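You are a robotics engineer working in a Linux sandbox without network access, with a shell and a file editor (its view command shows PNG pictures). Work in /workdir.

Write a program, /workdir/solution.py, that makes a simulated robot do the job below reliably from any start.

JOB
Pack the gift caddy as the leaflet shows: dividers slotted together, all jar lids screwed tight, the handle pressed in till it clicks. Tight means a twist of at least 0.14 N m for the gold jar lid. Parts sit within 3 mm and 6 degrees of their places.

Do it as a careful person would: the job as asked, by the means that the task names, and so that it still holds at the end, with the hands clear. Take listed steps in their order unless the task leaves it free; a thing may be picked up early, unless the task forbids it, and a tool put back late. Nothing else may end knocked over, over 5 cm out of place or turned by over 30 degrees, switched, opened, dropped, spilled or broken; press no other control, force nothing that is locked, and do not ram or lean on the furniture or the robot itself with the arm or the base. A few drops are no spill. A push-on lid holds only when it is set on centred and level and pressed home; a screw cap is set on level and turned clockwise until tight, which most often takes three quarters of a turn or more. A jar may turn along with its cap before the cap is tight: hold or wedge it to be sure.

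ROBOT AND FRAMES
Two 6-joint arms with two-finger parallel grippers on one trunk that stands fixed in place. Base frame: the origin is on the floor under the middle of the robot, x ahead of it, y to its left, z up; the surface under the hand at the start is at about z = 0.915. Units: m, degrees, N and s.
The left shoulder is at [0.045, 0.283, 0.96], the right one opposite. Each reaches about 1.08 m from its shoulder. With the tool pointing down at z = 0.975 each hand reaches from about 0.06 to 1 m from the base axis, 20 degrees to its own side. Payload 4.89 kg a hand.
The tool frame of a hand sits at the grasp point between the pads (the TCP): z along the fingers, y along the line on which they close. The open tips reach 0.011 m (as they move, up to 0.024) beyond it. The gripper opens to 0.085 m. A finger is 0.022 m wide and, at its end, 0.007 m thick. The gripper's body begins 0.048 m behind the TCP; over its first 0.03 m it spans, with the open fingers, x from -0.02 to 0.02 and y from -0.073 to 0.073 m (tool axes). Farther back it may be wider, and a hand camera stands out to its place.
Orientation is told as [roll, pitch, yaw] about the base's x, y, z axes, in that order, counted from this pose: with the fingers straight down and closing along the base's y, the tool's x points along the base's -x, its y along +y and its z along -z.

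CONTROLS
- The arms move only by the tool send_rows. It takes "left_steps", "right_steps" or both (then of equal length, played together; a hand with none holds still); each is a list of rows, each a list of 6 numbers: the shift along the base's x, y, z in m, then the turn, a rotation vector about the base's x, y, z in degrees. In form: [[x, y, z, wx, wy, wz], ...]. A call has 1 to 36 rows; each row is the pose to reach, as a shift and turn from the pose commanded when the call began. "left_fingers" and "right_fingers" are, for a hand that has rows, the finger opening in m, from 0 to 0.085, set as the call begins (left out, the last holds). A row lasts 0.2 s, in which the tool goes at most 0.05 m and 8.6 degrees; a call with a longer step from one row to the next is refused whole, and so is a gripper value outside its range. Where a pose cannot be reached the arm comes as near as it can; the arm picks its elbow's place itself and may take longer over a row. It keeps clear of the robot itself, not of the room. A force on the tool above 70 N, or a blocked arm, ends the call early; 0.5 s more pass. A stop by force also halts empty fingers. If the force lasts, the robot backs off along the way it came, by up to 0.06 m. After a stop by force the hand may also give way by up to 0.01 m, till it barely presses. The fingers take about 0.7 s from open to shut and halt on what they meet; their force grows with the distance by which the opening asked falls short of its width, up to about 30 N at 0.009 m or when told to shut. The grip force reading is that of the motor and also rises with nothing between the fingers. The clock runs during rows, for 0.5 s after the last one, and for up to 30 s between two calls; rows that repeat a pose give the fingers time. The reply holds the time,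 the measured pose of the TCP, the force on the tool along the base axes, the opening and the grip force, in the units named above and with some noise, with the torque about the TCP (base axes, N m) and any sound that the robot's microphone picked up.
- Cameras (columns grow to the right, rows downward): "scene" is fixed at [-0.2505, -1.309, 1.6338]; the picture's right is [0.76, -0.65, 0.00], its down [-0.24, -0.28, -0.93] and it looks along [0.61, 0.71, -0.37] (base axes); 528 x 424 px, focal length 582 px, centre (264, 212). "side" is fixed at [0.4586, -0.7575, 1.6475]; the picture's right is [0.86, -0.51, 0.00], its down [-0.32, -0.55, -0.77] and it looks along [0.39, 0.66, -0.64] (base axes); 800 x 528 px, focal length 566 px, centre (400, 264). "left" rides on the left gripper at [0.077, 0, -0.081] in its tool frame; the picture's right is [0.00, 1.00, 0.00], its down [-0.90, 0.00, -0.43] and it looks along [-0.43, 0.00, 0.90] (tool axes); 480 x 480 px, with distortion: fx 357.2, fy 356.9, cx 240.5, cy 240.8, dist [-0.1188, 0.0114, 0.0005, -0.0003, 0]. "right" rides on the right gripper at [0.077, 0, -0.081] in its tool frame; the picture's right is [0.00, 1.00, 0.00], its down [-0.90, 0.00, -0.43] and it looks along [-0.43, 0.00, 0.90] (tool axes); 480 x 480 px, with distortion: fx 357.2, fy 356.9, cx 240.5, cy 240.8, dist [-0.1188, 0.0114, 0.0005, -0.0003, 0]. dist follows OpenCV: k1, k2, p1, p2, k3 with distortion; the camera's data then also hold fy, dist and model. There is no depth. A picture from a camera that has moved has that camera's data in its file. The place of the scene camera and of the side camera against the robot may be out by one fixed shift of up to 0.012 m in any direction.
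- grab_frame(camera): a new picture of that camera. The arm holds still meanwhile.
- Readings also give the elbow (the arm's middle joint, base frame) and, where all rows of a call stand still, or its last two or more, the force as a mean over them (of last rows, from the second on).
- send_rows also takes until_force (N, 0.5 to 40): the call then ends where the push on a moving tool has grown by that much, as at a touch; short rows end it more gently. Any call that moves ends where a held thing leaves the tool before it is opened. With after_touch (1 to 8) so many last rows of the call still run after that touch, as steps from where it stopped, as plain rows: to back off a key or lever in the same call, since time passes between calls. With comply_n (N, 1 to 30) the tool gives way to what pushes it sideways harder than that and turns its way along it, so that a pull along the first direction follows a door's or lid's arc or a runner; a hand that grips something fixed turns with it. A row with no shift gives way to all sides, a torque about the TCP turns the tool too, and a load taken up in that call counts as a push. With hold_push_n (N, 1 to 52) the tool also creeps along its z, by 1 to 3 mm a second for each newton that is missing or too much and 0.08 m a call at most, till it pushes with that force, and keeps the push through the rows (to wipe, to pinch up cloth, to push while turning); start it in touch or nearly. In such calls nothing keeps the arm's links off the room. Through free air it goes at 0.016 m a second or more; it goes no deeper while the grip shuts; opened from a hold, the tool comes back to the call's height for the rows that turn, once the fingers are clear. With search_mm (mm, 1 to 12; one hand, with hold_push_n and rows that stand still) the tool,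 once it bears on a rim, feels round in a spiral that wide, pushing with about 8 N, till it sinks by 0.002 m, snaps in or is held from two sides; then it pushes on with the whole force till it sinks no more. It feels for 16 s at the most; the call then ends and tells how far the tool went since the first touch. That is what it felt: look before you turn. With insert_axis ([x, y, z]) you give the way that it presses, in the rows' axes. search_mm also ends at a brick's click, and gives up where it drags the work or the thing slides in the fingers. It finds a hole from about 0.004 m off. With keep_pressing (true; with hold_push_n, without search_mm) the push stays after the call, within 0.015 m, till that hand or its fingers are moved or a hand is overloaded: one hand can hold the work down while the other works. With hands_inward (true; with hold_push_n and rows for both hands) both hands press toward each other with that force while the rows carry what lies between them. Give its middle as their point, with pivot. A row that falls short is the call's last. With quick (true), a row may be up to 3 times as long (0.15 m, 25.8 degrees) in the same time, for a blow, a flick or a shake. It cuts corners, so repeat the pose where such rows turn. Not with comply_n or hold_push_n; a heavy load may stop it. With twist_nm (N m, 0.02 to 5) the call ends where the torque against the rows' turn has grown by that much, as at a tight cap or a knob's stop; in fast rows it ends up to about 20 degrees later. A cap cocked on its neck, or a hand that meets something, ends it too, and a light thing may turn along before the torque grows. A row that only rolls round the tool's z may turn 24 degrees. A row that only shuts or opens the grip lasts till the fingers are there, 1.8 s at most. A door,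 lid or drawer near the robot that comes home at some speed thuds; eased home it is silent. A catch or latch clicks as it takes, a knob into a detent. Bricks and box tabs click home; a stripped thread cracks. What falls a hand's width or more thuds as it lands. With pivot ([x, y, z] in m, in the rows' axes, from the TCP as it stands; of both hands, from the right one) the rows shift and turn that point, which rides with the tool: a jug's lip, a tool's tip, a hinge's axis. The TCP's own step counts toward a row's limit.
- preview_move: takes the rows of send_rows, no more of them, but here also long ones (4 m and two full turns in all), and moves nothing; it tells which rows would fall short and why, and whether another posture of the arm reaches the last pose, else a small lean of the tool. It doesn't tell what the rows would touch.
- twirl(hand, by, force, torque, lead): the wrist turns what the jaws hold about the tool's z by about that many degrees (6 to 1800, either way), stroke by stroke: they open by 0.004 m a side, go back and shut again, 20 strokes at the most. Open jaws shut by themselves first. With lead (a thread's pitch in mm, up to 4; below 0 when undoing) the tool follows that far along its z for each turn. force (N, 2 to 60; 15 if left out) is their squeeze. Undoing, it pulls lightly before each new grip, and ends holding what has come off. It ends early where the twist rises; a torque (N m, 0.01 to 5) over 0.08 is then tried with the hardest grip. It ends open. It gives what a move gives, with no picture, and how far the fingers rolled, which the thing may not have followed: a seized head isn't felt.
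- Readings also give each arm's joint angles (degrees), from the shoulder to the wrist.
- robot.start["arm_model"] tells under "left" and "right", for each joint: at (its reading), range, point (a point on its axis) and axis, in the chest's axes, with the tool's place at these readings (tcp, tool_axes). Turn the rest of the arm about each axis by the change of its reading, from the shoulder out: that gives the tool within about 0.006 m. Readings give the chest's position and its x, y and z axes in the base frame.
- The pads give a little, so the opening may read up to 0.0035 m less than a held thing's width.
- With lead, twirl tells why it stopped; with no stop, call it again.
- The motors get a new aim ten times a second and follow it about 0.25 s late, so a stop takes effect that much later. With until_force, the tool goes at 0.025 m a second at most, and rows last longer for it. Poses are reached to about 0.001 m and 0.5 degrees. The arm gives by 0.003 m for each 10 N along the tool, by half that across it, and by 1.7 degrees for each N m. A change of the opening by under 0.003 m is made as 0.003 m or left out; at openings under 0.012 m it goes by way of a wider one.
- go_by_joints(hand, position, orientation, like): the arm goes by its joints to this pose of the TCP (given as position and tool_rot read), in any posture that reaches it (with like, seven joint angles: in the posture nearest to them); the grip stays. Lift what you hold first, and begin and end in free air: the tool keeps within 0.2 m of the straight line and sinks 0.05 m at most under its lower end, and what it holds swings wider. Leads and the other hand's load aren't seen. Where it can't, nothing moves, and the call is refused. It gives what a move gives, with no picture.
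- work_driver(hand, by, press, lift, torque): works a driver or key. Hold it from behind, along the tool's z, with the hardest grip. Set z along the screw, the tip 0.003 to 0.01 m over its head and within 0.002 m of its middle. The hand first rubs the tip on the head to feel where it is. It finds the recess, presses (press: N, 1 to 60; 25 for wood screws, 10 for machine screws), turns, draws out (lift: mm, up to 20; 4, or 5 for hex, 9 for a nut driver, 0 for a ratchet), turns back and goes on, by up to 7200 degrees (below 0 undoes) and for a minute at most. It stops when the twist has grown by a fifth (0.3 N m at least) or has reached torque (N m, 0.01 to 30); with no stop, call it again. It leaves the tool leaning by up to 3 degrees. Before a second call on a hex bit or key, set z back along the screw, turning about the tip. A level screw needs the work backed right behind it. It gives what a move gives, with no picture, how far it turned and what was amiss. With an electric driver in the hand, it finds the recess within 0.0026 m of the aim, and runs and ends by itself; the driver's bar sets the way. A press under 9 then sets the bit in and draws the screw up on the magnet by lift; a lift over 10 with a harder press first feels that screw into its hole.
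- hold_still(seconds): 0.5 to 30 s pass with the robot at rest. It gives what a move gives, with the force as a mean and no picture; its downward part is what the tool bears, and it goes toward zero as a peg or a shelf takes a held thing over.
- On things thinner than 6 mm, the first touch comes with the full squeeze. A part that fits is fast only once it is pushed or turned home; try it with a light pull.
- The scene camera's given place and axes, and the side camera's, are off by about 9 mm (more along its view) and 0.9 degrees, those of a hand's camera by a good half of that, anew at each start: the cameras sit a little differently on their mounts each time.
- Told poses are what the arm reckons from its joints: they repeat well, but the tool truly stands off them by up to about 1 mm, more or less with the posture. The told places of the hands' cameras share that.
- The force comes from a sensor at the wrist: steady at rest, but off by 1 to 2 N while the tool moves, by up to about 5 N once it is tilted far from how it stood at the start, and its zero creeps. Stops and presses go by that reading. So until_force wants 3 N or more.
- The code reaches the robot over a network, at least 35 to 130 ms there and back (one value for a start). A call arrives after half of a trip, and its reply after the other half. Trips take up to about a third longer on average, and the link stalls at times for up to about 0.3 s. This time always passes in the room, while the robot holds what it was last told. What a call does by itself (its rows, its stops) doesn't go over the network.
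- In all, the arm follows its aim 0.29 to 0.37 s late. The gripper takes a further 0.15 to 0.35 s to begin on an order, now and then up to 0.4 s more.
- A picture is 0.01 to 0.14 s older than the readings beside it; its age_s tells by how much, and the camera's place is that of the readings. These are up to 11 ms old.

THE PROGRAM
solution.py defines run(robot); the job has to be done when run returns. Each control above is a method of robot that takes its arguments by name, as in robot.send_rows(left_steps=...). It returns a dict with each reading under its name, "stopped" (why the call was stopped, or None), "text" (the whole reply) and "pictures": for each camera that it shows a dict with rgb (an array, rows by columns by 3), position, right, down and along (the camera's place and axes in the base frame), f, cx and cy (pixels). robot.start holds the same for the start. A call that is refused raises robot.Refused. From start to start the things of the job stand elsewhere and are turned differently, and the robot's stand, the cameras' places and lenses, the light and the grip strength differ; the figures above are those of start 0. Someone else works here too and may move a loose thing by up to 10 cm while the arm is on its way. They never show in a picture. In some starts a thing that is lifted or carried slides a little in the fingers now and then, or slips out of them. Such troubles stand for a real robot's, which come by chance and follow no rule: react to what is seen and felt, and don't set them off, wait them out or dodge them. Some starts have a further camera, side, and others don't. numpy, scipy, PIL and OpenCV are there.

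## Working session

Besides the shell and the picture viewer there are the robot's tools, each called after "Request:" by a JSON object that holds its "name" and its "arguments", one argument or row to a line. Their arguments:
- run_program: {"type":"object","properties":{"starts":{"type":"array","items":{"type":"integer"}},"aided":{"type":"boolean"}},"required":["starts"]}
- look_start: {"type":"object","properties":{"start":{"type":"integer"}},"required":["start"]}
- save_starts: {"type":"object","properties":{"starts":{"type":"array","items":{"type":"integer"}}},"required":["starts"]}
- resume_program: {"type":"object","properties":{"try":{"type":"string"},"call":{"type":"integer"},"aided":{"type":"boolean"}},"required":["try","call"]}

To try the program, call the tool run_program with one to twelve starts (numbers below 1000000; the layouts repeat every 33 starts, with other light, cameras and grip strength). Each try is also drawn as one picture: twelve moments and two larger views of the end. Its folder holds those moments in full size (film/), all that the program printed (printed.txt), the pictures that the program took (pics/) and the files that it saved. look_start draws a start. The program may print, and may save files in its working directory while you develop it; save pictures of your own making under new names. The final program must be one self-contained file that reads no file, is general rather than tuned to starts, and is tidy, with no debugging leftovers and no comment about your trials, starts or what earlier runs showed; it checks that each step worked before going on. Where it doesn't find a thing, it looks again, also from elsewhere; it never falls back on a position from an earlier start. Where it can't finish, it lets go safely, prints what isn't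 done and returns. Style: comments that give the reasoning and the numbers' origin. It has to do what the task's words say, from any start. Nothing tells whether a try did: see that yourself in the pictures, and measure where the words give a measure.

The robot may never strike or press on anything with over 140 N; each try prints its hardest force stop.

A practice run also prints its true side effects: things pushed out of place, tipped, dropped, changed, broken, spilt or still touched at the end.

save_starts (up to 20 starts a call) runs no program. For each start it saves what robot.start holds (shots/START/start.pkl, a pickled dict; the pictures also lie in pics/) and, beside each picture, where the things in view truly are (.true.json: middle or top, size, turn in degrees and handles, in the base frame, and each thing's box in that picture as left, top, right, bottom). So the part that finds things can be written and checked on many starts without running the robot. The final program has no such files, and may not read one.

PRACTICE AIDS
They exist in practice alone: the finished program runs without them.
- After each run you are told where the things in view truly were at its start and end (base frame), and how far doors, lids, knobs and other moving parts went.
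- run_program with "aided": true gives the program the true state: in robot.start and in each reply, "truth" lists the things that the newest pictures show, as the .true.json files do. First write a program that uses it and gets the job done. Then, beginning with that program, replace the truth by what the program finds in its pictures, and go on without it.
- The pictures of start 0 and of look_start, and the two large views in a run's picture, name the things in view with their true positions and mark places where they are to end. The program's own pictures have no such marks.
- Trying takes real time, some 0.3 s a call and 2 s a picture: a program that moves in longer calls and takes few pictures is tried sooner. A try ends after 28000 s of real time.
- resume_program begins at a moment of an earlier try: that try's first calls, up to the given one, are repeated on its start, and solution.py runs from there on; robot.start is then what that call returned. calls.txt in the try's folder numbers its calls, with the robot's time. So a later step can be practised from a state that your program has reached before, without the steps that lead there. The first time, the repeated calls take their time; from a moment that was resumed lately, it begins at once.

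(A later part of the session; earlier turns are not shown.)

```bash
cd /workdir; cat dev/p90_job.py
```

```text
# ---------------------------------------------------------------------------------------------
# The job
# ---------------------------------------------------------------------------------------------

class Job(Hands):
    def fetch_caddy(self):
        """Brings the caddy to where both arms reach it. Its heart is turned away from the robot, which
        puts the jars' row next to the tray: jars and lids then need not pass over anything."""
        caddy, goal = self.caddy, Pose(WORK_SPOT, about_z(90))
        arm = self.take(caddy, self.plan(caddy, caddy.holds, [goal])).arm
        hold = arm.held.inverse
        arm.go(arm.pose.moved(0.02 * UP), step=0.01)
        # It is turned only once it is well clear of the leaflet and the parts.
        arm.go(Pose(WORK_SPOT + 0.02 * UP, caddy.pose.R) @ hold, step=0.02)
        arm.go(goal.moved(0.02 * UP) @ hold)
        arm.feel(goal.moved(-0.002 * UP) @ hold, 0.002, 6)
        self.release(arm)
        self.rise(arm)
        self.watch(self.other(arm), WORK_SPOT)
        view = self.other(arm).picture()
        spread = 0.005, 0.005, 0.001, 0.1, 0.1, 3
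        caddy.pose, rating = self.rate_widely(caddy, goal, [view], spread, [self.hand_cover(arm)], tries=6)
        note(caddy, caddy.pose, rating, "placed")
        if rating < caddy.enough or self.heart_first(caddy.pose, [view]) is not caddy.pose:
            raise Trouble("the caddy is not at the work spot the right way round")

    def doorstep(self, part, place):
        """Where a load comes to before it goes in over the caddy's far wall, the shortest way to
        its place; None for one that is over the caddy already."""
        caddy = self.caddy.pose
        if (np.abs(caddy.local(part.pose.p)[:2]) < CADDY.hi.max(0)[:2]).all():
            return None
        away = caddy.R[:, 1] * np.sign(caddy.R[0, 1])
        return place.moved((CADDY.hi[:, 1].max() + 0.02 - ((place(part.body.hull) - caddy.p) @ away).min()) * away)

    def line_up(self, arm, seat, wait):
        """Takes the load to where it waits over its seat, and corrects for how it and the caddy
        are seen there. Gives the pose of the tool with the load seated."""
        part = arm.load
        for _ in range(3):
            place = self.caddy.pose @ seat @ wait
            if np.linalg.norm((part.pose.p - place.p)[:2]) > 0.02:
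                if (arm.p - place.p)[1] * arm.side > 0.05:
                    self.watch(self.other(arm), place.p)
                else:
                    self.stand_aside(self.other(arm))
                self.carry(arm, place, self.doorstep(part, place))
            else:
                if part.pose.p[2] < place.p[2] - 0.01:      # it comes out of the caddy before it turns
                    arm.go(arm.aim.moved((place.p - part.pose.p) * UP), step=0.01)
                arm.go(place @ arm.held.inverse, step=0.01)
            self.see_load(arm, self.see_caddy(arm, place.p, both=True))
            miss, twist = part.pose.gap(self.caddy.pose @ seat @ wait)
            if miss < 0.005 and twist < 3:
                break
        arm.go(self.caddy.pose @ seat @ wait @ arm.held.inverse)
        return self.caddy.pose @ seat @ arm.held.inverse

    def lower(self, arm, home, slack, force):
        """Feels the load down to its seat, and tells whether it got there. Where it stops on an
        edge more than `slack` short of that, it is tried again 1.5 mm to each side."""
        x, y, _ = 0.0015 * (home @ arm.held).R.T
        for shift in (0 * x, x, -x, y, -y):
            aim = home.moved(shift)
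            if shift.any():
                arm.go(arm.aim.moved(0.004 * UP))
            arm.go(Pose([*aim.p[:2], arm.aim.p[2]], aim.R))
            if arm.p[2] < aim.p[2] + slack + 0.006 or arm.feel(aim.moved((slack + 0.003) * UP), 0.003, force) is None:
                arm.feel(aim.moved(-0.006 * UP), 0.001, force)
            say("down", (arm.p - home.p) * 1000, arm.force)
            if arm.p[2] - home.p[2] < slack:
                return True
        return False

    def put(self, part):
        """Takes a part to its seat and leaves it there. Gives the arm that did it."""
        # How high it waits (the caddy's rim is 42 mm over its floor, a fork 18 mm deep), how far
        # short of its seat it may stop, and the push that tells. A lid meets its thread 2 mm up,
        # and its jar's rim 9.5 mm up; the handle meets its catches 5 mm up at most; the dividers rub in their slots.
        height, slack, force = {LID: (0.025, 0.0065, 4), HANDLE: (0.03, 0.0065, 5), LONG: (0.056, 0.004, 7),
                                SHORT: (0.056, 0.004, 7)}.get(part.shape, (0.056, 0.005, 4))
        shift = (self.caddy.pose.local(part.jar.pose.p) - part.jar.seat.p) * [1, 1, 0] if part.jar else 0
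        goals = [self.caddy.pose @ seat.moved(shift) for seat in part.seats()]
        arm, _, goal = self.pick_up(part, goals)
        self.link.snapped = False
        seat = self.caddy.pose.inverse @ goal
        for _ in range(3):
            # The long divider has only 1 mm to spare between the uprights, so it comes in askew,
            # the way round that shows its face to the other hand's camera.
            home = self.line_up(arm, seat, Pose(height * UP, about_z(35 * arm.side * (part.shape is LONG))))
            if part.shape is LONG:
                arm.go(home.moved(0.05 * UP).turned([0, 0, 13 * arm.side], self.caddy.pose.p))
                arm.path(home.moved(0.047 * UP), sweep_step=1.5, until_force=5)
            if self.lower(arm, home, slack, force):
                if part.shape in (LID, HANDLE):
                    arm.press(10)       # sets it level
                    say("first", (arm.p - home.p) * 1000, arm.force, arm.torque)
                self.release(arm)
                part.pose, part.packed = self.caddy.pose @ seat, True
                return arm
            arm.go(Pose([*arm.aim.p[:2], home.p[2] + height], arm.aim.R), step=0.005)
        raise Trouble(f"the {part.name} does not go down to its place")

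    def tighten(self, arm, lid):
        """Screws the lid down with the finger tips on its top. The push holds the jar fast on the
        caddy's floor, and no finger has to pass between the jar and its neighbours."""
        width, points = 0.028, self.obstacles(lid, lid.jar)
        top = vec(*lid.pose.p[:2], (self.caddy.pose @ lid.seat).p[2] + LID.height + tip_reach(width))
        free = [yaw for yaw in range(-120, 121, 10) if arm.reaches(Pose(top, tool(yaw)))
                and self.room(arm, Pose(top, tool(yaw)), width, points) > 0.004]
        span, first = max(((next(n for n in range(0, 110, 10) if yaw - n - 10 not in free or n == 100), yaw)
                           for yaw in free), default=(0, 0))
        if span < 20:
            raise Trouble(f"there is no room to turn {lid.name}")
        start = Pose(top, tool(first))
        self.travel(arm, start.moved(0.03 * UP), width)
        for _ in range(int(700 / span) + 3):
            arm.go(start.moved(0.009 * UP), fingers=width)
            if arm.feel(start.moved(-0.007 * UP), 0.001) is None or arm.p[2] > top[2] + 0.0048:
                lid.packed = lid.turned > 0
                raise Trouble(f"{lid.name} does not sit on its jar")
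            say("touch", (arm.p - top) * 1000)
            # The thread starts under a light push. The jar's foot holds about 0.009 N m for each
            # newton of push, and 0.2 N m is asked for, to be well over the task's 0.14.
            force = 14 if lid.turned < 140 else 32 if lid.turned < 420 else 45
            stopped = arm.press(force, span, twist_nm=0.2)
            stroke = first - yaw_and_lean(arm.R)[0]
            lid.turned += stroke
            say("stroke", (arm.p - top) * 1000, stroke, arm.force, arm.width)
            arm.go(arm.pose.moved(0.008 * UP), step=0.004)
            if stopped and stroke < 10 and lid.turned > 140:        # a fresh stroke gets nowhere
                lid.tight = True
                return
        raise Trouble(f"{lid.name} does not get tight")

    def press_home(self, arm, handle):
        """Presses on the middle of the handle with shut fingers, harder each time, till it clicks."""
        now = yaw_and_lean(arm.R)[0]
        yaw = now + wrap(self.caddy.pose.yaw - now, 180)        # the nearer way round
        top = Pose(self.caddy.pose(handle.seat.p + 0.014 * UP) + tip_reach(0) * UP, tool(yaw))
        self.travel(arm, top.moved(0.03 * UP), 0)
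        if arm.feel(top.moved(-0.004 * UP), 0.001) is None or arm.p[2] > top.p[2] + 0.009:
            handle.packed = False
            raise Trouble("the handle does not lie in its forks")
        say("top", (arm.p - top.p) * 1000, arm.force)
        for force in (20, 35, 52):              # push fits take up to 45 N
            if not self.link.snapped:
                arm.press(force)
                say("pressed", force, (arm.p - top.p) * 1000, arm.force, self.link.snapped)
        arm.go(arm.pose.moved(0.02 * UP), step=0.004)
        if not self.link.snapped:
            raise Trouble("the handle has not clicked")

    def inspect(self, arm, part):
        """Looks at a packed part from nearly straight above. That it is down on the floor has been
        felt; what the picture tells well is its place across the floor and its turn."""
        # The camera, 77 mm beside the fingers, looks toward the caddy's middle to see most of it.
        outward = part.seat.p[0] if abs(part.seat.p[0]) > 0.05 else arm.R[:, 0] @ self.caddy.pose.R[:, 0]
        R = tool(self.caddy.pose.yaw + (180 if outward > 0 else 0))
        self.travel(arm, Pose([*(part.pose.p - 0.045 * R[:, 0])[:2], max(OVER_ALL, part.pose.p[2] + 0.12)], R), OPEN)
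        own = self.see_caddy(arm, part.pose.p, both=False)[0]
        pose = self.confirm(arm, part, own, (0.003, 0.003, 0.001, 0.1, 0.1, 3))
        if pose is None:
            part.packed = part.turned > 0
            raise Trouble(f"the {part.name} is not at its place")
        part.pose = Pose([*pose.p[:2], (self.caddy.pose @ part.seat).p[2]], about_z(pose.yaw))

    def settle(self, arm, part):
        """Checks the part at its place. The picture is good to about 0.7 mm, so from 1.8 of the
        task's 3 mm on, the part is slid back; where the fingers have to squeeze past other parts
        for that, only from 2.7 mm on. The slots and forks leave the long parts no such play."""
        for slides in range(5):
            self.inspect(arm, part)
            goal = min((self.caddy.pose @ seat for seat in part.seats()), key=lambda seat: seat.gap(part.pose)[1])
            goal = Pose(goal.p, goal.R if part.period else part.pose.R)
            miss, twist = part.pose.gap(goal)
            say("seat error", (part.pose.p - goal.p) * 1000, twist)
            bare = not any(other.packed for other in self.parts if other is not part)
            if part.shape is LONG and bare and abs(goal.local(part.pose.p)[1]) > 0.0027:
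                part.packed = False
                raise Trouble(f"an end of the {part.name} stands beside its slot")
            if part.slim or (miss < 0.0018 and twist < 3.5):
                return
            within = miss < 0.0027 and twist < 5.4
            plan = slides < 4 and self.plan(part, part.holds, [goal], [arm], SNUG if within else TIGHT)
            if not plan and within:
                return
            if not plan:
                raise Trouble(f"the {part.name} does not stay at its place")
            self.travel(arm, (part.pose @ plan.hold.pose).moved(0.04 * UP))
            self.grip(arm, part, plan.hold)
            arm.go(goal @ plan.hold.pose, step=0.001)
            self.release(arm)
            if part.jar:
                part.jar.pose = Pose([*goal.p[:2], part.jar.pose.p[2]], part.jar.pose.R)

    def work_on(self, part):
        if not self.caddy.sure:
            self.find(self.caddy)
        if not (part.sure or part.packed):
            self.find(part)
        if part is self.caddy:
            return self.fetch_caddy()
        if part.packed:
            arm = self.arms["right"]
            self.stand_aside(self.other(arm))
        else:
            arm = self.put(part)
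        if part.shape is LID and not part.tight:
            self.inspect(arm, part)
            self.tighten(arm, part)
        if part.shape is HANDLE and not self.link.snapped:
            self.press_home(arm, part)
        return self.settle(arm, part)

    def free_hands(self):
        """Puts back what a hand still holds, and takes both hands up."""
        for arm in self.arms.values():
            with contextlib.suppress(Trouble):
                if arm.load and not arm.load.packed:
                    self.set_down(arm, arm.load.origin)
            with contextlib.suppress(Trouble):
                if arm.load:        # it is let go only where it rests on something
                    arm.feel(arm.pose.moved(-0.2 * UP), 0.004)
                    self.release(arm)
            with contextlib.suppress(Trouble):
                if arm.width > arm.asked + 0.0015:      # else opening would only shove what is beside them
                    arm.fingers(arm.width + 0.007)
                self.rise(arm)
            with contextlib.suppress(Trouble):
                if arm.p[2] < OVER_ALL - 0.002:     # where the robot itself is in the way, this leads out
                    arm.feel(arm.aside, 0.02, 10)

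    def persist(self, work, *args):
        """Does a step, and after a mishap frees the hands and starts it over. Gives what went wrong
        last, or None once it has worked. Pictures with nothing to fit to raise a ValueError."""
        for _ in range(10):
            try:
                work(*args)
                return None
            except (Trouble, ValueError) as trouble:
                fault = str(trouble)
                say("TROUBLE", repr(trouble), "t", self.link.reply["t"])
                self.free_hands()
                for part in (self.caddy, *args):        # a mishap may have shoved the caddy as well
                    part.sure = False
        return fault

    def attempt(self, part):
        """Works on a part, provided that what it rests on is done."""
        lacking = [o.name for o in (self.caddy, part.jar) if o and o is not part and not o.done]
        part.fault = f"the {lacking[0]} is not at its place" if lacking else self.persist(self.work_on, part)
        part.done = part.fault is None

    def begin(self):
        for arm in self.arms.values():
            self.calibrate(arm)
        for _ in range(3):      # loads are carried low, so all that stands in their way has to be known
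            if not all(part.sure for part in [self.caddy, *self.parts]):
                self.survey()

    def sequence(self):
        """The leaflet's order. What later parts may have nudged is checked once more while it is
        still in plain view: the dividers before the cells are filled, the rest before the handle."""
        dividers, contents, handle = self.parts[:4], self.parts[4:-1], self.parts[-1]
        again = [part for part in contents[:-1] if part.shape is not JAR]
        return [self.caddy, *dividers, *dividers[:-1], *contents, *again, handle]

    def end(self):
        for arm in self.arms.values():
            self.persist(lambda: self.stand_aside(arm))
        undone = [f"{part.name} ({part.fault})" for part in [self.caddy, *self.parts] if not part.done]
        print("Not done: " + "; ".join(undone) if undone else "The caddy is packed.")


def run(robot):
    job = Job(robot)
    fault = job.persist(job.begin)
    if fault:
        print(f"Nothing is packed: {fault}")
    else:
        for part in job.sequence():
            job.attempt(part)
        job.end()
```

```bash
cd /workdir; cat dev/p70_scene.py
```

```text
# ---------------------------------------------------------------------------------------------
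# Knowing where things are
# ---------------------------------------------------------------------------------------------

AREA = (0.42, -0.78), (1.06, 0.86)      # the part of the counter within the arms' reach
WORK_SPOT = vec(0.585, 0.03, COUNTER)   # where both arms reach all of the caddy with the hand upright
CLEAR = 0.60        # rating that no fit with edges mistaken for each other reaches
ANGLES = (0, 0), (15, 8), (-15, 4)      # each new search looks from further round, and more steeply
OVER_ALL = COUNTER + 0.175              # TCP level at which the finger tips clear the caddy's uprights


def look_pose(target, yaw, dip, distance):
    """Tool pose whose camera looks at the target along a bearing, `dip` degrees below level."""
    R = tool(yaw, (64.5 - dip) * heading(yaw - 90))
    return Pose(target - R @ (distance * CAMERA_ALONG + CAMERA_AT), R)


class Scene:
    """The two arms, the parts, and all the looking that keeps the parts' poses up to date."""

    def __init__(self, robot):
        self.link = Link(robot)
        self.arms = {name: Arm(self.link, name) for name in ("left", "right")}
        self.caddy, self.parts = caddy_part(), leaflet_parts()
        self.overviews = 0

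    def other(self, arm):
        return self.arms["right" if arm.name == "left" else "left"]

    def known(self, but=None):
        return [part for part in [self.caddy, *self.parts] if part.pose is not None and part is not but]

    def covers(self, part, at):
        """What may hide some of the part at a pose: (shape, pose) of its neighbours and its contents."""
        others = [(o.shape, at @ part.pose.inverse @ o.pose if part is self.caddy and o.packed else o.pose)
                  for o in self.known(part)]
        return [(shape, pose) for shape, pose in others
                if np.linalg.norm(pose.p - at.p) < (0.3 if CADDY in (shape, part.shape) else 0.16)]

    def hand_cover(self, arm):
        return hand_shape(round(1000 * arm.width)), arm.pose

    def set_caddy(self, pose):
        for part in self.parts:
            if part.packed:
                part.pose = pose @ self.caddy.pose.inverse @ part.pose
        self.caddy.pose = pose

    def rise(self, arm):
        if arm.p[2] < OVER_ALL - 0.002:
            arm.go(arm.within_reach(arm.pose.moved((OVER_ALL - arm.p[2]) * UP)))

    def arm_for(self, spot):
        return self.arms["left" if spot[1] > WORK_SPOT[1] else "right"]

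    def stand_aside(self, arm):
        if arm.pose.gap(arm.aside)[0] > 0.01:
            self.rise(arm)
            arm.go(arm.aside, fingers=OPEN)

    def watch(self, arm, spot):
        """Sets an idle arm's camera where it sees a spot of the caddy from the side, with its
        fingers 0.17 m short of it: out of the way of a hand that works there."""
        goal = look_pose(vec(spot[0], spot[1], COUNTER + 0.075), -arm.side * 52, 32, 0.36)
        if arm.pose.gap(goal)[0] > 0.01:
            self.rise(arm)
            arm.go(goal, fingers=OPEN)

    def calibrate(self, arm):
        """Finds the camera's place on its mount from five views of the bare counter. Turning the
        hand shows the sideways errors, shifting it that of the height, leaning it those of tilt."""
        for x, y in ((0.58, 0.25), (0.56, 0.12), (0.55, 0.33)):
            views = []
            for dx, dy, z, R in ((0, 0, 1.10, tool(90)), (0, -0.06, 1.09, tool(0)), (0, 0.06, 1.09, tool(0)),
                                 (-0.06, 0, 1.09, tool(0, (0, -20, 0))), (0, 0, 1.10, tool(-90))):
                arm.go(Pose([x + dx, arm.side * y + dy, z], R), fingers=OPEN)
                views.append(arm.picture())
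            mount, misfit, matches = solve_mount(views)
            if misfit < 0.0003 and matches > 100:       # sound matches agree to about 0.1 mm
                arm.mount, arm.gain = mount, counter_gain(views)
                return
        raise Trouble(f"the {arm.name} camera could not be calibrated")

    def overview(self):
        """Views of the whole counter, near and far, and each time from other angles."""
        swing, steeper = ANGLES[self.overviews % 3]
        self.overviews += 1
        views = []
        for arm in self.arms.values():
            self.rise(arm)
            self.stand_aside(self.other(arm))
            for x, y, yaw, dip in ((0.66, 0.02, -10, 66), (0.84, 0.08, -15, 58), (0.88, 0.27, 0, 62),
                                   (0.88, 0.42, 20, 58), (0.80, 0.55, 15, 62), (0.64, 0.36, 0, 66)):
                pose = look_pose(vec(x, arm.side * y, COUNTER), arm.side * (yaw + swing), dip + steeper, 0.46)
                arm.go(arm.within_reach(pose), fingers=OPEN)
                views.append(arm.picture())
        return views

    def rate(self, part, pose, views, spread, reaches=(6, 4, 2, 2), more=(), frame=None):
        """Fits the part near a pose. The rating is high only if both edges and colour agree."""
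        views = [v for v in views if np.linalg.norm(v.p - pose.p) < SIGHT]
        covers = self.covers(part, pose) + list(more)
        pose, support = fit(part.shape, pose, views, spread, covers, reaches, frame)
        if part is self.caddy and part.done:    # filled, it shows little but shadow; its many edges suffice
            return pose, support ** 2
        share = colour_share(part.shape, part.colour, pose, views, covers) if views else 0.0
        return pose, support ** 2 * np.sqrt(min(share / 0.4, 1))

    def rate_widely(self, part, pose, views, spread, more=(), frame=None, tries=24):
        """The same from many first guesses, scattered as widely as `spread` says, for a part that
        may be farther off than one fit reaches. It ends at the first clear match."""
        scatter = np.random.default_rng(0).normal(size=(tries, 6)) * spread
        best, each = (pose, 0.0), 0.6 * vec(*spread)
        for x in [np.zeros(6), *scatter]:
            guess = varied(pose, frame or Pose(pose(part.shape.middle)), x)
            best = max(best, self.rate(part, guess, views, each, (8, 5, 3, 2), more, frame), key=lambda f: f[1])
            if best[1] > CLEAR:
                break
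        return self.rate(part, best[0], views, each, (3, 2, 2), more, frame)

    def confirm(self, arm, part, view, spread, more=()):
        """Fits a part near where it should be in a hand's view; None if it is not there. A lamp
        mirrored in its top can spoil a view, so a poor one is repeated from 5 cm aside."""
        def fitted(view):
            pose, rating = self.rate_widely(part, part.pose, [view], spread, more, tries=12)
            if part.packed and part.shape in (TIN, LID):
                # In a cell, the walls' edges run close beside its own and can mislead the fit. They
                # lack its colour, whose border gives the place wherever two fifths of it show.
                bordered = self.rate_widely(part, part.pose, [view.only(part.colour)], spread, more, tries=12)
                if bordered[1] > 0.4 ** 2:
                    pose, rating = bordered[0], max(rating, bordered[1])
            return pose, rating

        here, least = arm.aim, 0.26 if part.shape is LID else 0.19      # an empty spot stays under that
        pose, rating = fitted(view)
        if rating < 1.4 * least:
            note(part, pose, rating, "poor")
            arm.go(here.moved(vec(-0.05, 0, 0.03)))
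            pose, rating = max((pose, rating), fitted(arm.picture()), key=lambda f: f[1])
            arm.go(here)
        note(part, pose, rating, "packed" if part.packed else "hover")
        return pose if rating > least else None

    def taken(self, part, pose):
        """Whether the part would cut into another known one there, as a look-alike does."""
        inner = pose(0.3 * part.shape.middle + 0.7 * part.shape.faces[::5])
        others = [o for o in self.known(part) if o is not part.jar and not (part is self.caddy and o.packed)]
        return (any(np.linalg.norm(pose.p - p) < 0.01 for p in part.mirages)
                or any(np.mean(o.shape.distance(o.pose.local(inner)) < 0.002) > 0.15 for o in others
                       if np.linalg.norm(o.pose.p - pose.p) < 0.3))

    def search(self, part, maps):
        """For each way in which the part usually lies, the best-rated place in the maps that no
        other known part takes up."""
        # Between the counter and the board, a fit reaches either level.
        level, slack, tilt = (COUNTER, 0.001, 0.2) if part is self.caddy else ((COUNTER + BOARD) / 2, 0.004, 0.5)
        for rest in part.rests():
            step = np.degrees(0.005 / np.linalg.norm(rest(part.shape.faces)[:, :2], axis=1).max())
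            period = 360 if 1 < rest.tilt < 179 else min(part.period, 180)
            yaws = np.arange(0, period, step) if period else [0]        # the ends miss by 2.5 mm at most
            guesses = maps.likely(part.shape, part.colour, rest.moved(level * UP), yaws)
            found = [self.rate(part, guess, maps.views, (0.004, 0.004, slack, tilt, tilt, 3))
                     for guess in itertools.islice((g for g in guesses if not self.taken(part, g)), 14)]
            pose, rating = max((f for f in found if not self.taken(part, f[0])), key=lambda f: f[1], default=(None, 0))
            if part.shape is LID and 0.1 < rating < CLEAR:      # it may lean on the tray's edge
                pose, rating = self.rate_widely(part, pose, maps.views, (0.003, 0.003, 0.003, 12, 12, 1))
            if pose is not None:
                yield pose
            if rating > 1.3 * part.enough and not part.handled:
                break

    def search_fallen(self, part, views, spot):
        """The likeliest poses round a spot for a part that may lean on something or lie on top of it."""
        near = [o for o in self.known(part) if np.linalg.norm(o.pose.p - spot) < 0.3]
        blind = [view.without(o.pose(o.shape.hull) for o in near if o.colour == part.colour) for view in views]
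        guesses = tumbled(part.shape, part.colour, blind, spot, [(o.shape, o.pose) for o in near])
        rng, swing = np.random.default_rng(0), np.degrees(0.006 / part.shape.radius)

        def judged(guess):
            pose, rating = self.rate(part, guess, views, (0.005, 0.005, 0.005, swing, swing, swing), (8, 5, 3, 2))
            return self.evidence(part, pose, rating, views), pose

        # Labels and shade leave the colour's guess up to 35 degrees off, with one face right at
        # best. So the six best are swung about their corners at random, and keep what fits better.
        best = sorted(map(judged, itertools.islice(guesses, 30)), key=lambda b: -b[0])[:6]
        for _ in range(30):
            best = [max(b, judged(b[1].turned(rng.normal(size=3) * 1.5 * swing, b[1](rng.choice(part.shape.hull)))),
                        key=lambda b: b[0]) for b in best]
        return [pose for _, pose in best]

    def evidence(self, part, pose, rating, views):
        """Ranks rival poses of a part by how much outline the pictures bear out, beyond the third
        that any pose gets by chance. A part stays aslant or aloft only on something, and that
        is seldom a thing not known."""
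        hull = pose(np.r_[part.body.hull, part.body.faces])
        if hull[:, 2].min() < COUNTER - 0.006 or self.taken(part, pose):
            return -np.inf
        level = np.abs(pose.R[2]).max() > 0.99 if part.period else abs(wrap(pose.tilt, 90)) < 8
        if not (level and hull[:, 2].min() < BOARD + 0.005):
            propped = (hull[:, 2].min() < COUNTER + 0.003 and hull[:, 2].max() < BOARD + 0.012      # by the board's edge
                       or any(o.body.distance(o.pose.local(hull)).min() < 0.005 for o in self.known(part)))
            rating *= 0.9 if propped else 0.65
        pixels = [view.project(pose(shown_edges(part.shape, pose, view, self.covers(part, pose))[0]))
                  for view in views if np.linalg.norm(view.p - pose.p) < SIGHT]
        return sum(len(np.unique(np.round(p / 3), axis=0)) for p in pixels) * (np.sqrt(rating) - 0.35)

    def grounded(self, part, pose, views):
        """Refits a part with what the pictures tell least well taken as known: what is nearly level
        is level (leaning on a 9 mm edge tips a lid by 11 degrees or more), and stands on the counter
        or the board. Heights come out up to 4 mm too low, which is not held against the rating."""
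        if part.slim or part is self.caddy:     # a filled caddy looks much the same two cells further along
            pose = lengthwise(part.shape, pose, views, self.covers(part, pose), 0.04 if part.slim else 0.13)
        if not part.period and 7 < pose.tilt < 173:     # a round part's x axis may as well be the level one
            pose = pose @ Pose(np.zeros(3), about_z(bearing(pose.R[2]) + 90))
        for _ in range(2):      # the first refit may bring it near level
            top = max([*pose.R.T, *-pose.R.T], key=lambda axis: axis[2])
            if top[2] > np.cos(np.radians(7)):
                pose = pose.turned(np.degrees(np.cross(top, UP)), pose(part.shape.middle))
                low = part.lowest(pose)
                if low < BOARD + 0.005:
                    pose = pose.moved(((COUNTER if low < COUNTER + 0.003 else BOARD) - low) * UP)
                    pose = self.rate(part, pose, views, (0.002, 0.002, 0.0001, 0.02, 0.02, 1), (3, 2, 2))[0]
                    return pose, self.rate(part, pose, views, (0.001, 0.001, 0.001, 0.02, 0.02, 1), (3, 2, 2))[1]
            pose, rating = self.rate(part, pose, views, (0.002, 0.002, 0.002, 2, 2, 2), (3, 2, 2))
        return pose, rating

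    def likeliest(self, part, poses, views):
        """The best of the rival poses that are possible, with its rating."""
        # The handle is alike on top and beneath.
        found = [self.grounded(part, pose, views) for pose in poses if part.shape is not HANDLE or pose.tilt < 135]
        say("rivals", [(round(float(r), 2), round(p.tilt), round(max(self.evidence(part, p, r, views), -99))) for p, r in found])
        weights = [self.evidence(part, *f, views) for f in found]
        return found[np.argmax(weights)] if np.isfinite(weights).any() else (None, 0)

    def locate(self, part, maps, spot=None):
        """Searches the maps for the part, and for any pose round a spot where it may have fallen.
        Takes note of it, and tells whether it was there."""
        views, poses = maps.views, list(self.search(part, maps))
        if part.handled:        # it may have fallen right onto its seat; the caddy's is where it stood
            spread = 0.002, 0.002, 0.003, *[np.degrees(0.002 / part.shape.radius)] * 3
            poses.append(self.rate_widely(part, self.caddy.pose @ part.seat, views, spread, tries=8)[0])
        plain = any(self.grounded(part, pose, views)[1] > 0.75 for pose in poses if spot is not None)
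        if spot is not None and part is not self.caddy and not plain:
            poses += self.search_fallen(part, views, spot)
        if part.handled and part is not self.caddy:     # it may have fallen end over end
            poses += [part.reversed(pose) for pose in poses]
        pose, rating = self.likeliest(part, poses, views)
        if pose is not None and part is not self.caddy and (part.handled or pose.tilt > 45):
            # Its two ends look much alike, so both ways round get a close fit before it is settled.
            spread = 0.003, 0.003, 0.002, *[np.degrees(0.003 / part.shape.radius)] * 3
            guesses = [pose, part.reversed(pose)]
            if part.shape in (LONG, SHORT) and abs(pose.R[2, 1]) > 0.99:      # a long edge may lie on the board
                guesses += [guess.turned(slope * guess.R[:, 0], guess(part.shape.middle))
                            for guess in guesses for slope in (-15, 15)]
            rivals = [self.rate_widely(part, guess, views, spread)[0] for guess in guesses]
            pose, rating = self.likeliest(part, [pose, *rivals], views)
        note(part, pose, rating)
        pose = pose if rating > part.enough * (0.7 if part.missed else 1) else None
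        if pose is not None and part is self.caddy:
            pose = self.heart_first(pose, maps.views)
        if pose is not None and part is self.caddy and part.pose is not None:
            self.set_caddy(pose)
        elif pose is not None:
            part.pose = pose
        part.sure = pose is not None
        return part.sure

    def heart_first(self, pose, views):
        """The caddy's shape is the same both ways round; the heart tells which is its front.
        Once that is settled, it is taken to have turned the shorter way."""
        flipped = pose @ Pose(np.zeros(3), about_z(180))
        if self.caddy.done:
            return min(pose, flipped, key=lambda p: p.gap(self.caddy.pose)[1])
        here, there = heart_share(pose, views), heart_share(flipped, views)
        turned = (there or 0) > max(here or 0, 0.4) or (there is None and here is not None and here < 0.1)
        return flipped if turned else pose

    def survey(self):
        """Searches the whole counter for all that is missing. Plain, large things come first, so
        that their edges are not taken for those of a divider or the handle."""
        maps = Maps(self.overview(), *AREA)
        for part in sorted([self.caddy, *self.parts], key=lambda part: part.slim):
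            if not (part.sure or part.packed):
                part.missed = not self.locate(part, maps)

    def find(self, part):
        """Looks for a part that is not where it was thought to be: first round its last place,
        from three sides, then over the whole counter."""
        part.sure = False
        if part.pose is not None:
            last = part.pose(part.shape.middle) * [1, 1, 0] + COUNTER * UP
            arm = self.arm_for(last)
            self.rise(arm)
            self.stand_aside(self.other(arm))
            views, (more, steeper) = [], ANGLES[(self.overviews - 1) % 3]
            for swing, dip in ((-40, 58), (0, 74), (40, 58)):
                pose = look_pose(last + 0.03 * UP, bearing(last - arm.shoulder) + swing + more, dip + steeper, 0.37)
                arm.go(arm.within_reach(pose), fingers=OPEN)
                views.append(arm.picture())
            part.mirages = [p for p in part.mirages if p is not part.pose.p]
            if self.locate(part, Maps(views, last[:2] - 0.16, last[:2] + 0.16), last):      # moves go up to 0.1 m
                return
            part.mirages.append(part.pose.p)
        self.survey()
        if not part.sure:
            raise Trouble(f"the {part.name} is not to be found")

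    def see_caddy(self, arm, spot, both):
        """Renews the caddy's pose from the working hand's view, so that the arm's own errors drop
        out, and gives the views. The other hand looks too if asked or if the first is in doubt.
        The arms disagree by about 1 mm, so its camera is moved to where it sees the same pose."""
        caddy, own = self.caddy, arm.picture()
        spread, reaches = (0.002, 0.002, 0.0008, 0.1, 0.1, 0.5), (8, 5, 3, 2, 2, 2)
        pose, own_rating = self.rate(caddy, caddy.pose, [own], spread, reaches)
        note(caddy, pose, own_rating, "own")
        if own_rating > 0.4 and not both:       # shifted lengthwise, it would still have half its edges in line
            self.set_caddy(pose)
            return [own]
        self.watch(self.other(arm), spot)
        side = self.other(arm).picture()
        for searched in (False, True):
            seen, side_rating = self.rate(caddy, caddy.pose, [side], spread, reaches, [self.hand_cover(arm)])
            pose, own_rating = self.rate(caddy, seen, [own], spread, reaches)
            note(caddy, seen, side_rating, "side")
            if max(side_rating, own_rating) > (0.2 if searched else 0.33):
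                break
            if searched or not self.locate(caddy, Maps([own, side], pose.p[:2] - 0.13, pose.p[:2] + 0.13)):
                caddy.sure = False
                raise Trouble("the caddy is not where it was")
        self.set_caddy(pose if own_rating > 0.25 else seen)
        if side_rating > 0.25:
            side.move(caddy.pose @ seen.inverse)
        side.weight = 0.5
        return [own, side]
```

```bash
cd /workdir; cat dev/z_dev.py; cat dev/x15.py; cat dev/x17.py; cat lg.sh sum.sh; grep -n "HANDLE" dev/p30_shapes.py
```

```text
# ---- development wrapper ----
MAXT=12
import pickle, os, time, traceback, copyreg
np.set_printoptions(precision=4, suppress=True, linewidth=170)
class _Robot:
    def __init__(s, r): s.r=r; s.start=r.start; s.Refused=r.Refused; s.n=0; s.truth={}; s.take(r.start)
    def take(s, rep):
        if 'truth' in rep: s.truth=rep['truth']
    def __getattr__(s, name):
        def f(**k):
            s.n+=1; rep=getattr(s.r,name)(**k); s.take(rep)
            _C.write(f"#{s.n} {name} { {a:(len(b) if 'steps' in a else b) for a,b in k.items()} }\n{rep.get('text','')[:1500]}\n"); _C.flush()
            if rep.get('stopped'): say('  STOP', rep['stopped'][:200])
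            for l in rep.get('text','').splitlines():
                if any(w in l.lower() for w in ('sound','heard')): say('  SOUND', l[:200])
            return rep
        return f
_L=open('log.txt','w'); _C=open('replies.txt','w'); _R=None
_T=[0,0]; MAXP=6
class _Skip(Exception): pass
def say(*w):
    if w[0] is None: return
    if isinstance(w[0],tuple): w=w[0]
    if w[0]=='TROUBLE' and 'ValueError' in w[1]: _L.write(traceback.format_exc()[-1500:])
    if w[0]=='TROUBLE' and '(test)' not in str(w[1]):
        _T[0]+=1; _T[1]+=1
        if _T[1]>MAXP: _L.write('SKIP '+str(w)+'\n'); _L.flush(); raise _Skip()
        if _T[0]>MAXT: _L.write('ABORT '+str(w)+'\n'); _L.flush(); raise RuntimeError('too many troubles')
    _L.write(f"#{_R.n} "+' '.join(f'{x:.4f}' if isinstance(x,float) else str(x) for x in w)+'\n'); _L.flush()
_KEY={'lid':'lid','cocoa':'cocoa','tea':'tea t','long':'long','short':'short'}
def note(part,pose,rating,tag=''):
    if pose is None: return say(tag,part.name,'none')
    k=part.name.split()[0]; c=pose(part.shape.middle); err=''
    ts=[t for t in _R.truth if _KEY.get(k,k) in t['name']]
    if ts:
        t=min(ts,key=lambda t:np.linalg.norm(c[:2]-t['centre'][:2]))
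        err=f"err {np.round((c-t['centre'])*1000,1)} {wrap(pose.yaw-t['yaw'],part.period or 360):.1f} tilt {t['tilt']}"
    say(tag,part.name,f'r={rating:.2f}',np.round(pose.p,4),f'{pose.yaw:.1f} t{pose.tilt:.1f}',err)
def lidnote(c):
    say('   ',*[f"{t['name'][:9]} {np.round((t['centre']-c)*1000)} y{t['yaw']} t{t['tilt']}" for t in _R.truth if ('jar' in t['name']) and np.linalg.norm(c[:2]-t['centre'][:2])<.02])
def _picture(self):
    shot=self.link.robot.grab_frame(camera=self.name)["pictures"][self.name]
    pickle.dump(dict(shot=shot,p=self.p,R=self.R,width=self.width,arm=self.name,mount=self.mount,gain=self.gain,truth=_R.truth),open(f'v{_R.n:04d}.pkl','wb'))
    return View(shot,self)
Arm.picture=_picture
Arm.force=property(lambda s:s.read('wrist_force')); Arm.torque=property(lambda s:s.read('ft_torque'))
DROPS={}
_follow=Arm.follow
def _follow2(self,poses,fingers=None,**o):
    part=self.load
    if part is not None and DROPS.get(part.name) and len(poses)>14 and not o:
        f=DROPS[part.name].pop(0)
        if f is not None:
            k=int(f*len(poses)) if f>=0 else len(poses)+int(f); k=max(k,5)
            _follow(self,poses[:k-3]); self.load=None; w=self.width
            _follow(self,poses[k-3:k+1],w+0.012); part.pose=self.pose@self.held; self.fingers(0)
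            raise Trouble(f'the {part.name} was dropped (test) at {k}/{len(poses)}')
    return _follow(self,poses,fingers,**o)
Arm.follow=_follow2
def _state(job):
    return dict(arms={n:(a.mount,a.gain) for n,a in job.arms.items()},model=job.link.robot.start['arm_model'],chest=job.link.robot.start['chest position'],
                parts=[{k:((v.p,v.R) if isinstance(v,Pose) else v) for k,v in vars(p).items() if k in('pose','packed','done','turned','tight','sure')} for p in [job.caddy,*job.parts]],reply={k:v for k,v in job.link.reply.items() if k!='pictures'})
def run(robot):
    global _R
    _R=R=_Robot(robot); first=0
    if RESUME:
        S=pickle.load(open(RESUME,'rb')); R.start={**S['reply'],**R.start,'arm_model':S['model'],'chest position':S['chest']}; R.n=S['n']; first=S['step']
    job=Job(R)
    if RESUME:
        for n,(m,g) in S['arms'].items(): job.arms[n].mount,job.arms[n].gain=m,g
        for p,d in zip([job.caddy,*job.parts],S['parts']):
            p.sure=d['pose'] is not None
            for k,v in d.items(): setattr(p,k,Pose(*v) if k=='pose' and v is not None else v)
    try:
        for i,step in enumerate([lambda: job.persist(job.begin),*[lambda p=p: job.attempt(p) for p in job.sequence()],job.end]):
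            if i<first: continue
            if i>=LAST: break
            pickle.dump({**_state(job),'n':R.n,'step':i},open(f's{i}.pkl','wb')); say('==== step',i,'t',job.link.reply.get('t'),'cpu',round(time.process_time()))
            _T[1]=0
            try: step()
            except _Skip: job.free_hands()
    except Exception:
        say(traceback.format_exc()[-900:]); print(traceback.format_exc()[-200:])
MAXT=12; MAXP=4
Job.sequence=lambda s:[s.caddy,s.parts[0],s.parts[1]]
_attempt=Job.attempt
def _attempt2(self,part):
    part.origin=part.pose; part.pose=Pose([0.68,0.375,0.92],about_z(90)); part.sure=False
    part.blocked=[vec(0.69,0.34,1.02),vec(0.69,0.41,1.02)]
    _attempt(self,part)
Job.attempt=_attempt2
MAXT=45; MAXP=5
_begin=Job.begin
def _begin2(self):
    _begin(self)
    rng=np.random.default_rng(int(abs(self.caddy.pose.p[0])*1e7))
    for p in self.parts[:1]+self.parts[4:]: DROPS[p.name]=[float(rng.uniform(0.15,0.97))]
    DROPS['long divider']=[0.62]
Job.begin=_begin2
Job.end=lambda s: print([p.name+':'+str(p.fault)[:50] for p in s.parts if not p.done])
#!/bin/bash
cat /workdir/runs/$1*/log.txt | grep -v -e 'side caddy' -e 'own caddy' -e 'force on the tool changed' -e ' miss ' | cut -c1-${2:-150}
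#!/bin/bash
# sum.sh RUN : troubles and the lowest ratings of each try
for d in /workdir/runs/$1*; do echo "== $(basename $d) $(grep -c . $d/log.txt) lines; $(tail -1 $d/calls.txt); $(cat $d/printed.txt | tail -1 | cut -c1-200)"; grep -e TROUBLE -e SKIP -e ABORT -e Error -e 'heard: [^s]' $d/log.txt | cut -c1-130; done
151:HANDLE = Boxes(mirrored((-130.2, 130.2, -5.8, 5.8, 0.5, 14), (130.2, 134, -10.3, 10.3, 0, 15)), 0.003)
```

```bash
cd /workdir; cat tmp/ed.py; cat dev/x14.py; cat dev/p10_motion.py
```

```text
def sub(f,*pairs):
    f='/workdir/dev/'+f; s=open(f).read()
    for a,b in zip(pairs[::2],pairs[1::2]):
        assert a in s,(f,a[:60]); s=s.replace(a,b)
    open(f,'w').write(s)
def between(f,a,b,new):
    f='/workdir/dev/'+f; s=open(f).read(); i=s.index(a); j=s.index(b,i+1) if b else len(s)
    open(f,'w').write(s[:i]+new+s[j:])
MAXT=12; MAXP=6
Job.sequence=lambda s:[s.caddy,s.parts[0],s.parts[1]]
_attempt=Job.attempt
def _attempt2(self,part):
    if part.name=='short divider 1':
        arm=self.arms['left']; spot=vec(0.688,0.375,COUNTER+0.004)
        goals=[g for g in [Pose(spot,about_z(y))@part.tipped(35)@s for y in (92,-88) for s in part.spins()] if g.R[0,2]>0.3]
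        plan=self.plan(part,part.holds,goals,[arm])
        self.take(part,plan); self.carry(arm,plan.goal.moved(0.03*UP)); arm.feel(plan.goal.moved(-0.006*UP)@arm.held.inverse,0.002)
        arm.let_go(0.03); arm.go(arm.pose.moved(-0.04*arm.R[:,2]),step=0.01); self.rise(arm); part.sure=False
    _attempt(self,part)
Job.attempt=_attempt2
"""Packs the gift caddy as its leaflet shows.

The hand cameras are calibrated on the bare counter, and every part is found by fitting its shape to
their pictures. The caddy is brought to a spot that both arms reach. Each part is then looked at once
more, gripped, measured in the hand, felt down to its seat and checked there; lids are screwed down to
a set twist, and the handle is pressed till it clicks. A step that goes wrong frees the hands, finds
the part anew and starts over.

Lengths are in m and angles in degrees, unless said otherwise.
"""

import contextlib
import copy
import itertools
from collections import namedtuple
from functools import lru_cache

import cv2
import numpy as np
from scipy.ndimage import map_coordinates, uniform_filter
from scipy.optimize import least_squares
from scipy.spatial.transform import Rotation

cv2.setNumThreads(1)        # the pictures are too small for threads to pay

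# ---------------------------------------------------------------------------------------------
# Frames and motion
# ---------------------------------------------------------------------------------------------

COUNTER = 0.915                               # height of the work top, from the task
DOWN = np.diag([-1.0, 1.0, -1.0])             # tool axes (columns) at roll = pitch = yaw = 0
UP = np.array([0.0, 0.0, 1.0])
CAMERA_AT = np.array([0.077, 0.0, -0.081])    # hand camera in the tool frame, from the task
CAMERA_ALONG = np.array([-0.4305, 0.0, 0.9026])
OPEN = 0.085
LOST = "left the tool"                        # how a call tells that the fingers lost their hold


class Trouble(Exception):
    """A step did not work; the caller may try it again."""


def vec(*values):
    return np.array(values, float)


def unit(v):
    return v / np.linalg.norm(v)


def turn(rotvec_deg):
    return Rotation.from_rotvec(np.radians(rotvec_deg)).as_matrix()


def rotvec(R):
    return Rotation.from_matrix(R).as_rotvec(degrees=True)


def about_z(deg):
    return turn([0.0, 0.0, deg])


def heading(deg):
    return vec(np.cos(np.radians(deg)), np.sin(np.radians(deg)), 0.0)


def bearing(v):
    return float(np.degrees(np.arctan2(v[1], v[0])))


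def wrap(deg, period=360.0):
    return (deg + period / 2) % period - period / 2


def tool(yaw, lean=(0.0, 0.0, 0.0)):
    """Tool axes: fingers down, turned by yaw, then leaned by a level rotation vector."""
    return turn(lean) @ about_z(yaw) @ DOWN


def yaw_and_lean(R):
    """The inverse of tool()."""
    axis = np.cross(-UP, R[:, 2])
    size = np.linalg.norm(axis)
    lean = axis / max(size, 1e-12) * np.degrees(np.arctan2(size, -R[2, 2]))
    return bearing(-(turn(-lean) @ R)[:, 0]), lean


def slant(pose):
    """How far a tool leans from pointing straight down, in degrees."""
    return 180 - pose.tilt


def tip_reach(width):
    """How far the finger tips stand beyond the TCP. Each finger swings on a 57 mm link, which
    gives the task's 11 mm when open and 24 mm when shut."""
    return 0.024 - 0.057 + np.sqrt(0.057 ** 2 - (width / 2 - 0.006) ** 2)


class Pose:
    """A place and axes; calling it takes points from its own frame to the outer one."""

    def __init__(self, p, R=np.eye(3)):
        self.p, self.R = np.array(p, float), R

    def __call__(self, points):
        return self.p + np.asarray(points) @ self.R.T

    def __matmul__(self, other):
        return Pose(self(other.p), self.R @ other.R)

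    def local(self, points):
        return (np.asarray(points) - self.p) @ self.R

    def moved(self, shift):
        return Pose(self.p + shift, self.R)

    def turned(self, rotvec_deg, about):
        return Pose(about + turn(rotvec_deg) @ (self.p - about), turn(rotvec_deg) @ self.R)

    def gap(self, other):
        """Distance (m) and angle (degrees) to another pose."""
        return np.linalg.norm(self.p - other.p), np.linalg.norm(rotvec(self.R @ other.R.T))

    @property
    def inverse(self):
        return Pose(-self.p @ self.R, self.R.T)

    @property
    def yaw(self):
        return bearing(self.R[:, 0])

    @property
    def tilt(self):
        return float(np.degrees(np.arccos(np.clip(self.R[2, 2], -1, 1))))


class Arm:
    """One arm with its gripper and camera."""

    def __init__(self, link, name):
        self.link, self.name = link, name
        self.side = 1.0 if name == "left" else -1.0
        model = link.robot.start["arm_model"][name]
        self.shoulder = np.array(model["point"][0]) + link.robot.start["chest position"]
        self.aside = Pose([0.46, self.side * 0.42, 1.2], tool(0))       # out of the other arm's way
        self.aim = self.pose                  # the commanded pose, from which rows count
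        self.mount = np.zeros(6)              # the camera's offset from its told place
        self.gain = np.ones(3)                # and what evens out its colour cast
        self.load = self.held = None          # the part in the fingers, and its pose in the tool frame
        self.gripped = 0.0                    # the opening at which they met it
        self.asked = OPEN                     # the opening last asked for

    def read(self, key):
        return np.array(self.link.reply[f"{self.name}_{key}"], float)

    @property
    def p(self):
        return self.read("position")

    @property
    def R(self):
        return Rotation.from_euler("xyz", self.read("tool_rot"), degrees=True).as_matrix() @ DOWN

    @property
    def width(self):
        return float(self.read("width"))

    @property
    def pose(self):
        return Pose(self.p, self.R)

    def posture(self, pose):
        """(length to spare before the elbow is straight, turn of the last joint, the two ends of
        the wrist's housing) at a pose. The lengths are those of robot.start["arm_model"]: 0.425 +
        0.392 m to the wrist, which reaches 0.134 m out of the arm's plane, then 0.1 m and 0.242 m."""
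        x, _, z = pose.R.T
        w = pose.p - 0.242 * z - self.shoulder
        out = np.hypot(w[0], w[1])
        if out < 0.25:
            return -1.0, 0.0, np.array([pose.p, pose.p])
        azimuth = bearing(w) + self.side * np.degrees(np.arcsin(0.134 / out))
        link = unit(np.cross(z, heading(azimuth + 90)))
        wrist = w - 0.1 * link
        spare = 0.817 - np.hypot(wrist @ heading(azimuth), wrist[2])
        roll = np.degrees(np.arctan2(-x @ np.cross(link, z), -x @ link))
        return spare, roll, self.shoulder + [wrist, wrist + self.side * 0.134 * heading(azimuth + 90)]

    def reaches(self, pose):
        """The last joint ends at 175 degrees. Beyond 0.21 m to the far side, the arm would meet
        the trunk or the other arm."""
        spare, roll, _ = self.posture(pose)
        return spare >= 0.006 and abs(roll) < 165 and self.side * pose.p[1] > -0.21

    def within_reach(self, pose):
        """The pose, leaned outward about the finger tips as far as its distance calls for."""
        axis = unit(np.cross(pose.p - self.shoulder, UP))
        for lean in range(0, 50, 2):
            leaned = pose.turned(lean * axis, pose([0, 0, 0.02]))
            if self.posture(leaned)[0] >= 0.012:
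                return leaned
        raise Trouble(f"the {self.name} arm does not reach {np.round(pose.p, 2)}")

    def send(self, rows, fingers=None, **options):
        args = {f"{self.name}_steps": [[float(x) for x in row] for row in rows]}
        if fingers is not None:
            args[f"{self.name}_fingers"] = self.asked = float(np.clip(fingers, 0.0, OPEN))
        stopped = self.link.call("send_rows", **args, **options)["stopped"]
        # The commanded pose is not told. The arm settles anywhere within about 0.7 mm and 0.4
        # degrees of it, so a reading corrects the reckoning by a third only, unless the call
        # ended elsewhere than its rows said.
        aim = Pose(self.aim.p + rows[-1][:3], turn(rows[-1][3:]) @ self.aim.R)
        miss, twist = aim.gap(self.pose)
        trust = 1.0 if stopped or miss > 0.002 or twist > 1.2 else 0.33
        self.aim = Pose(aim.p + trust * (self.p - aim.p), turn(trust * rotvec(self.R @ aim.R.T)) @ aim.R)
        if self.load:
            part = self.load
            part.pose = self.pose @ self.held
            if (stopped and LOST in stopped) or self.width < max(self.gripped - 0.006, 0.001):
                self.load = None
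                raise Trouble(f"the {part.name} slipped out of the hand")
        return stopped

    def line(self, start, goal, via=(), step=0.04, sweep_step=7.0):
        """The poses, one for each row, from a start by way of some points to a goal.
        The yaw runs the way round that keeps the last joint inside its range."""
        corners = np.array([start.p, *via, goal.p])
        along = np.r_[0, np.cumsum(np.linalg.norm(np.diff(corners, axis=0), axis=1) + 1e-9)]
        (yaw0, lean0), (yaw1, lean1) = yaw_and_lean(start.R), yaw_and_lean(goal.R)
        roll = self.posture(goal)[1] - self.posture(start)[1]
        sweep = roll + wrap(yaw1 - yaw0 - roll)
        # A row may turn 8.6 degrees; the ramps below make the fastest row 1.25 times the mean.
        count = 1.25 * max(along[-1] / step, (abs(sweep) + np.linalg.norm(lean1 - lean0)) / sweep_step)
        count = max(int(np.ceil(count)), 1)
        t = np.arange(1, count + 1) / count
        t = np.where(t < 0.2, t * t / 0.32, np.where(t > 0.8, 1 - (1 - t) ** 2 / 0.32, 1.25 * t - 0.125))
        return [Pose([np.interp(s * along[-1], along, c) for c in corners.T],
                     tool(yaw0 + s * sweep, lean0 + s * (lean1 - lean0))) for s in t]

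    def follow(self, poses, fingers=None, **options):
        """Goes through the poses and rests at the last; gives the reason for a stop, if any."""
        poses = [*poses, poses[-1]]
        while poses:
            # A call takes 36 rows, and has to stay under half a turn for a rotation vector to be clear.
            chunk = list(itertools.takewhile(lambda pose: pose.gap(self.aim)[1] < 140, poses[:36]))
            rows = [np.r_[pose.p - self.aim.p, rotvec(pose.R @ self.aim.R.T)] for pose in chunk]
            stopped = self.send(rows, fingers, **options)
            if stopped and LOST in stopped:     # empty fingers leaving what they pressed on
                done = int(np.argmin([np.dot(pose.gap(self.aim), (1, 0.005)) for pose in chunk]))
                poses = poses[done:]
            elif stopped:
                return stopped
            else:
                poses, fingers = poses[len(chunk):], None
        return None

    def path(self, goal, via=(), fingers=None, step=0.04, sweep_step=7.0, **options):
        return self.follow(self.line(self.aim, goal, via, step, sweep_step), fingers, **options)

    def arrive(self, goal, stopped):
        """Makes sure that a move through free air has ended at its goal."""
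        if not stopped and (self.pose.gap(goal)[0] > 0.002 or self.pose.gap(goal)[1] > 1.2):
            stopped = self.path(goal)
        if stopped or self.pose.gap(goal)[0] > 0.004:
            raise Trouble(f"the {self.name} arm did not get to {np.round(goal.p, 2)}: {stopped}")

    def go(self, goal, via=(), fingers=None, step=0.04):
        self.arrive(goal, self.path(goal, via, fingers, step))

    def feel(self, goal, step, force=4.0):
        """A slow move that ends at a touch. Gives how far short of the goal that was, or None."""
        stopped = self.path(goal, step=step, until_force=force)
        return self.pose.gap(goal)[0] if stopped else None

    def press(self, force, angle=0.0, **options):
        """Pushes along the fingers and, once the push has built up, turns clockwise by an angle.
        At 4 degrees a row, a stop by twist comes no more than 7 degrees late."""
        turns = [0] * 7 + list(np.linspace(0, angle, int(np.ceil(angle / 4)) + 1))
        stopped = self.send([np.r_[0, 0, 0, a * self.R[:, 2]] for a in turns], hold_push_n=force, **options)
        # The push stays on till the hand is moved; the arm has given by 3 mm for each 10 N.
        self.aim = self.pose.moved(0.0003 * force * self.R[:, 2])
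        return stopped

    def fingers(self, width):
        self.send([np.zeros(6)] * 2, width)
        return self.width

    def let_go(self, width):
        self.load = None
        self.fingers(width)

    def picture(self):
        shot = self.link.robot.grab_frame(camera=self.name)["pictures"][self.name]
        return View(shot, self)


class Link:
    """The robot, with its newest readings."""

    def __init__(self, robot):
        self.robot, self.reply = robot, robot.start
        self.snapped = False        # whether the microphone has heard a push fit go home

    def call(self, control, **args):
        try:
            self.reply = getattr(self.robot, control)(**args)
        except self.robot.Refused as refusal:
            raise Trouble(f"the robot refused a move: {refusal}") from refusal
        self.snapped |= "heard: snap" in self.reply["text"]
        return self.reply
```

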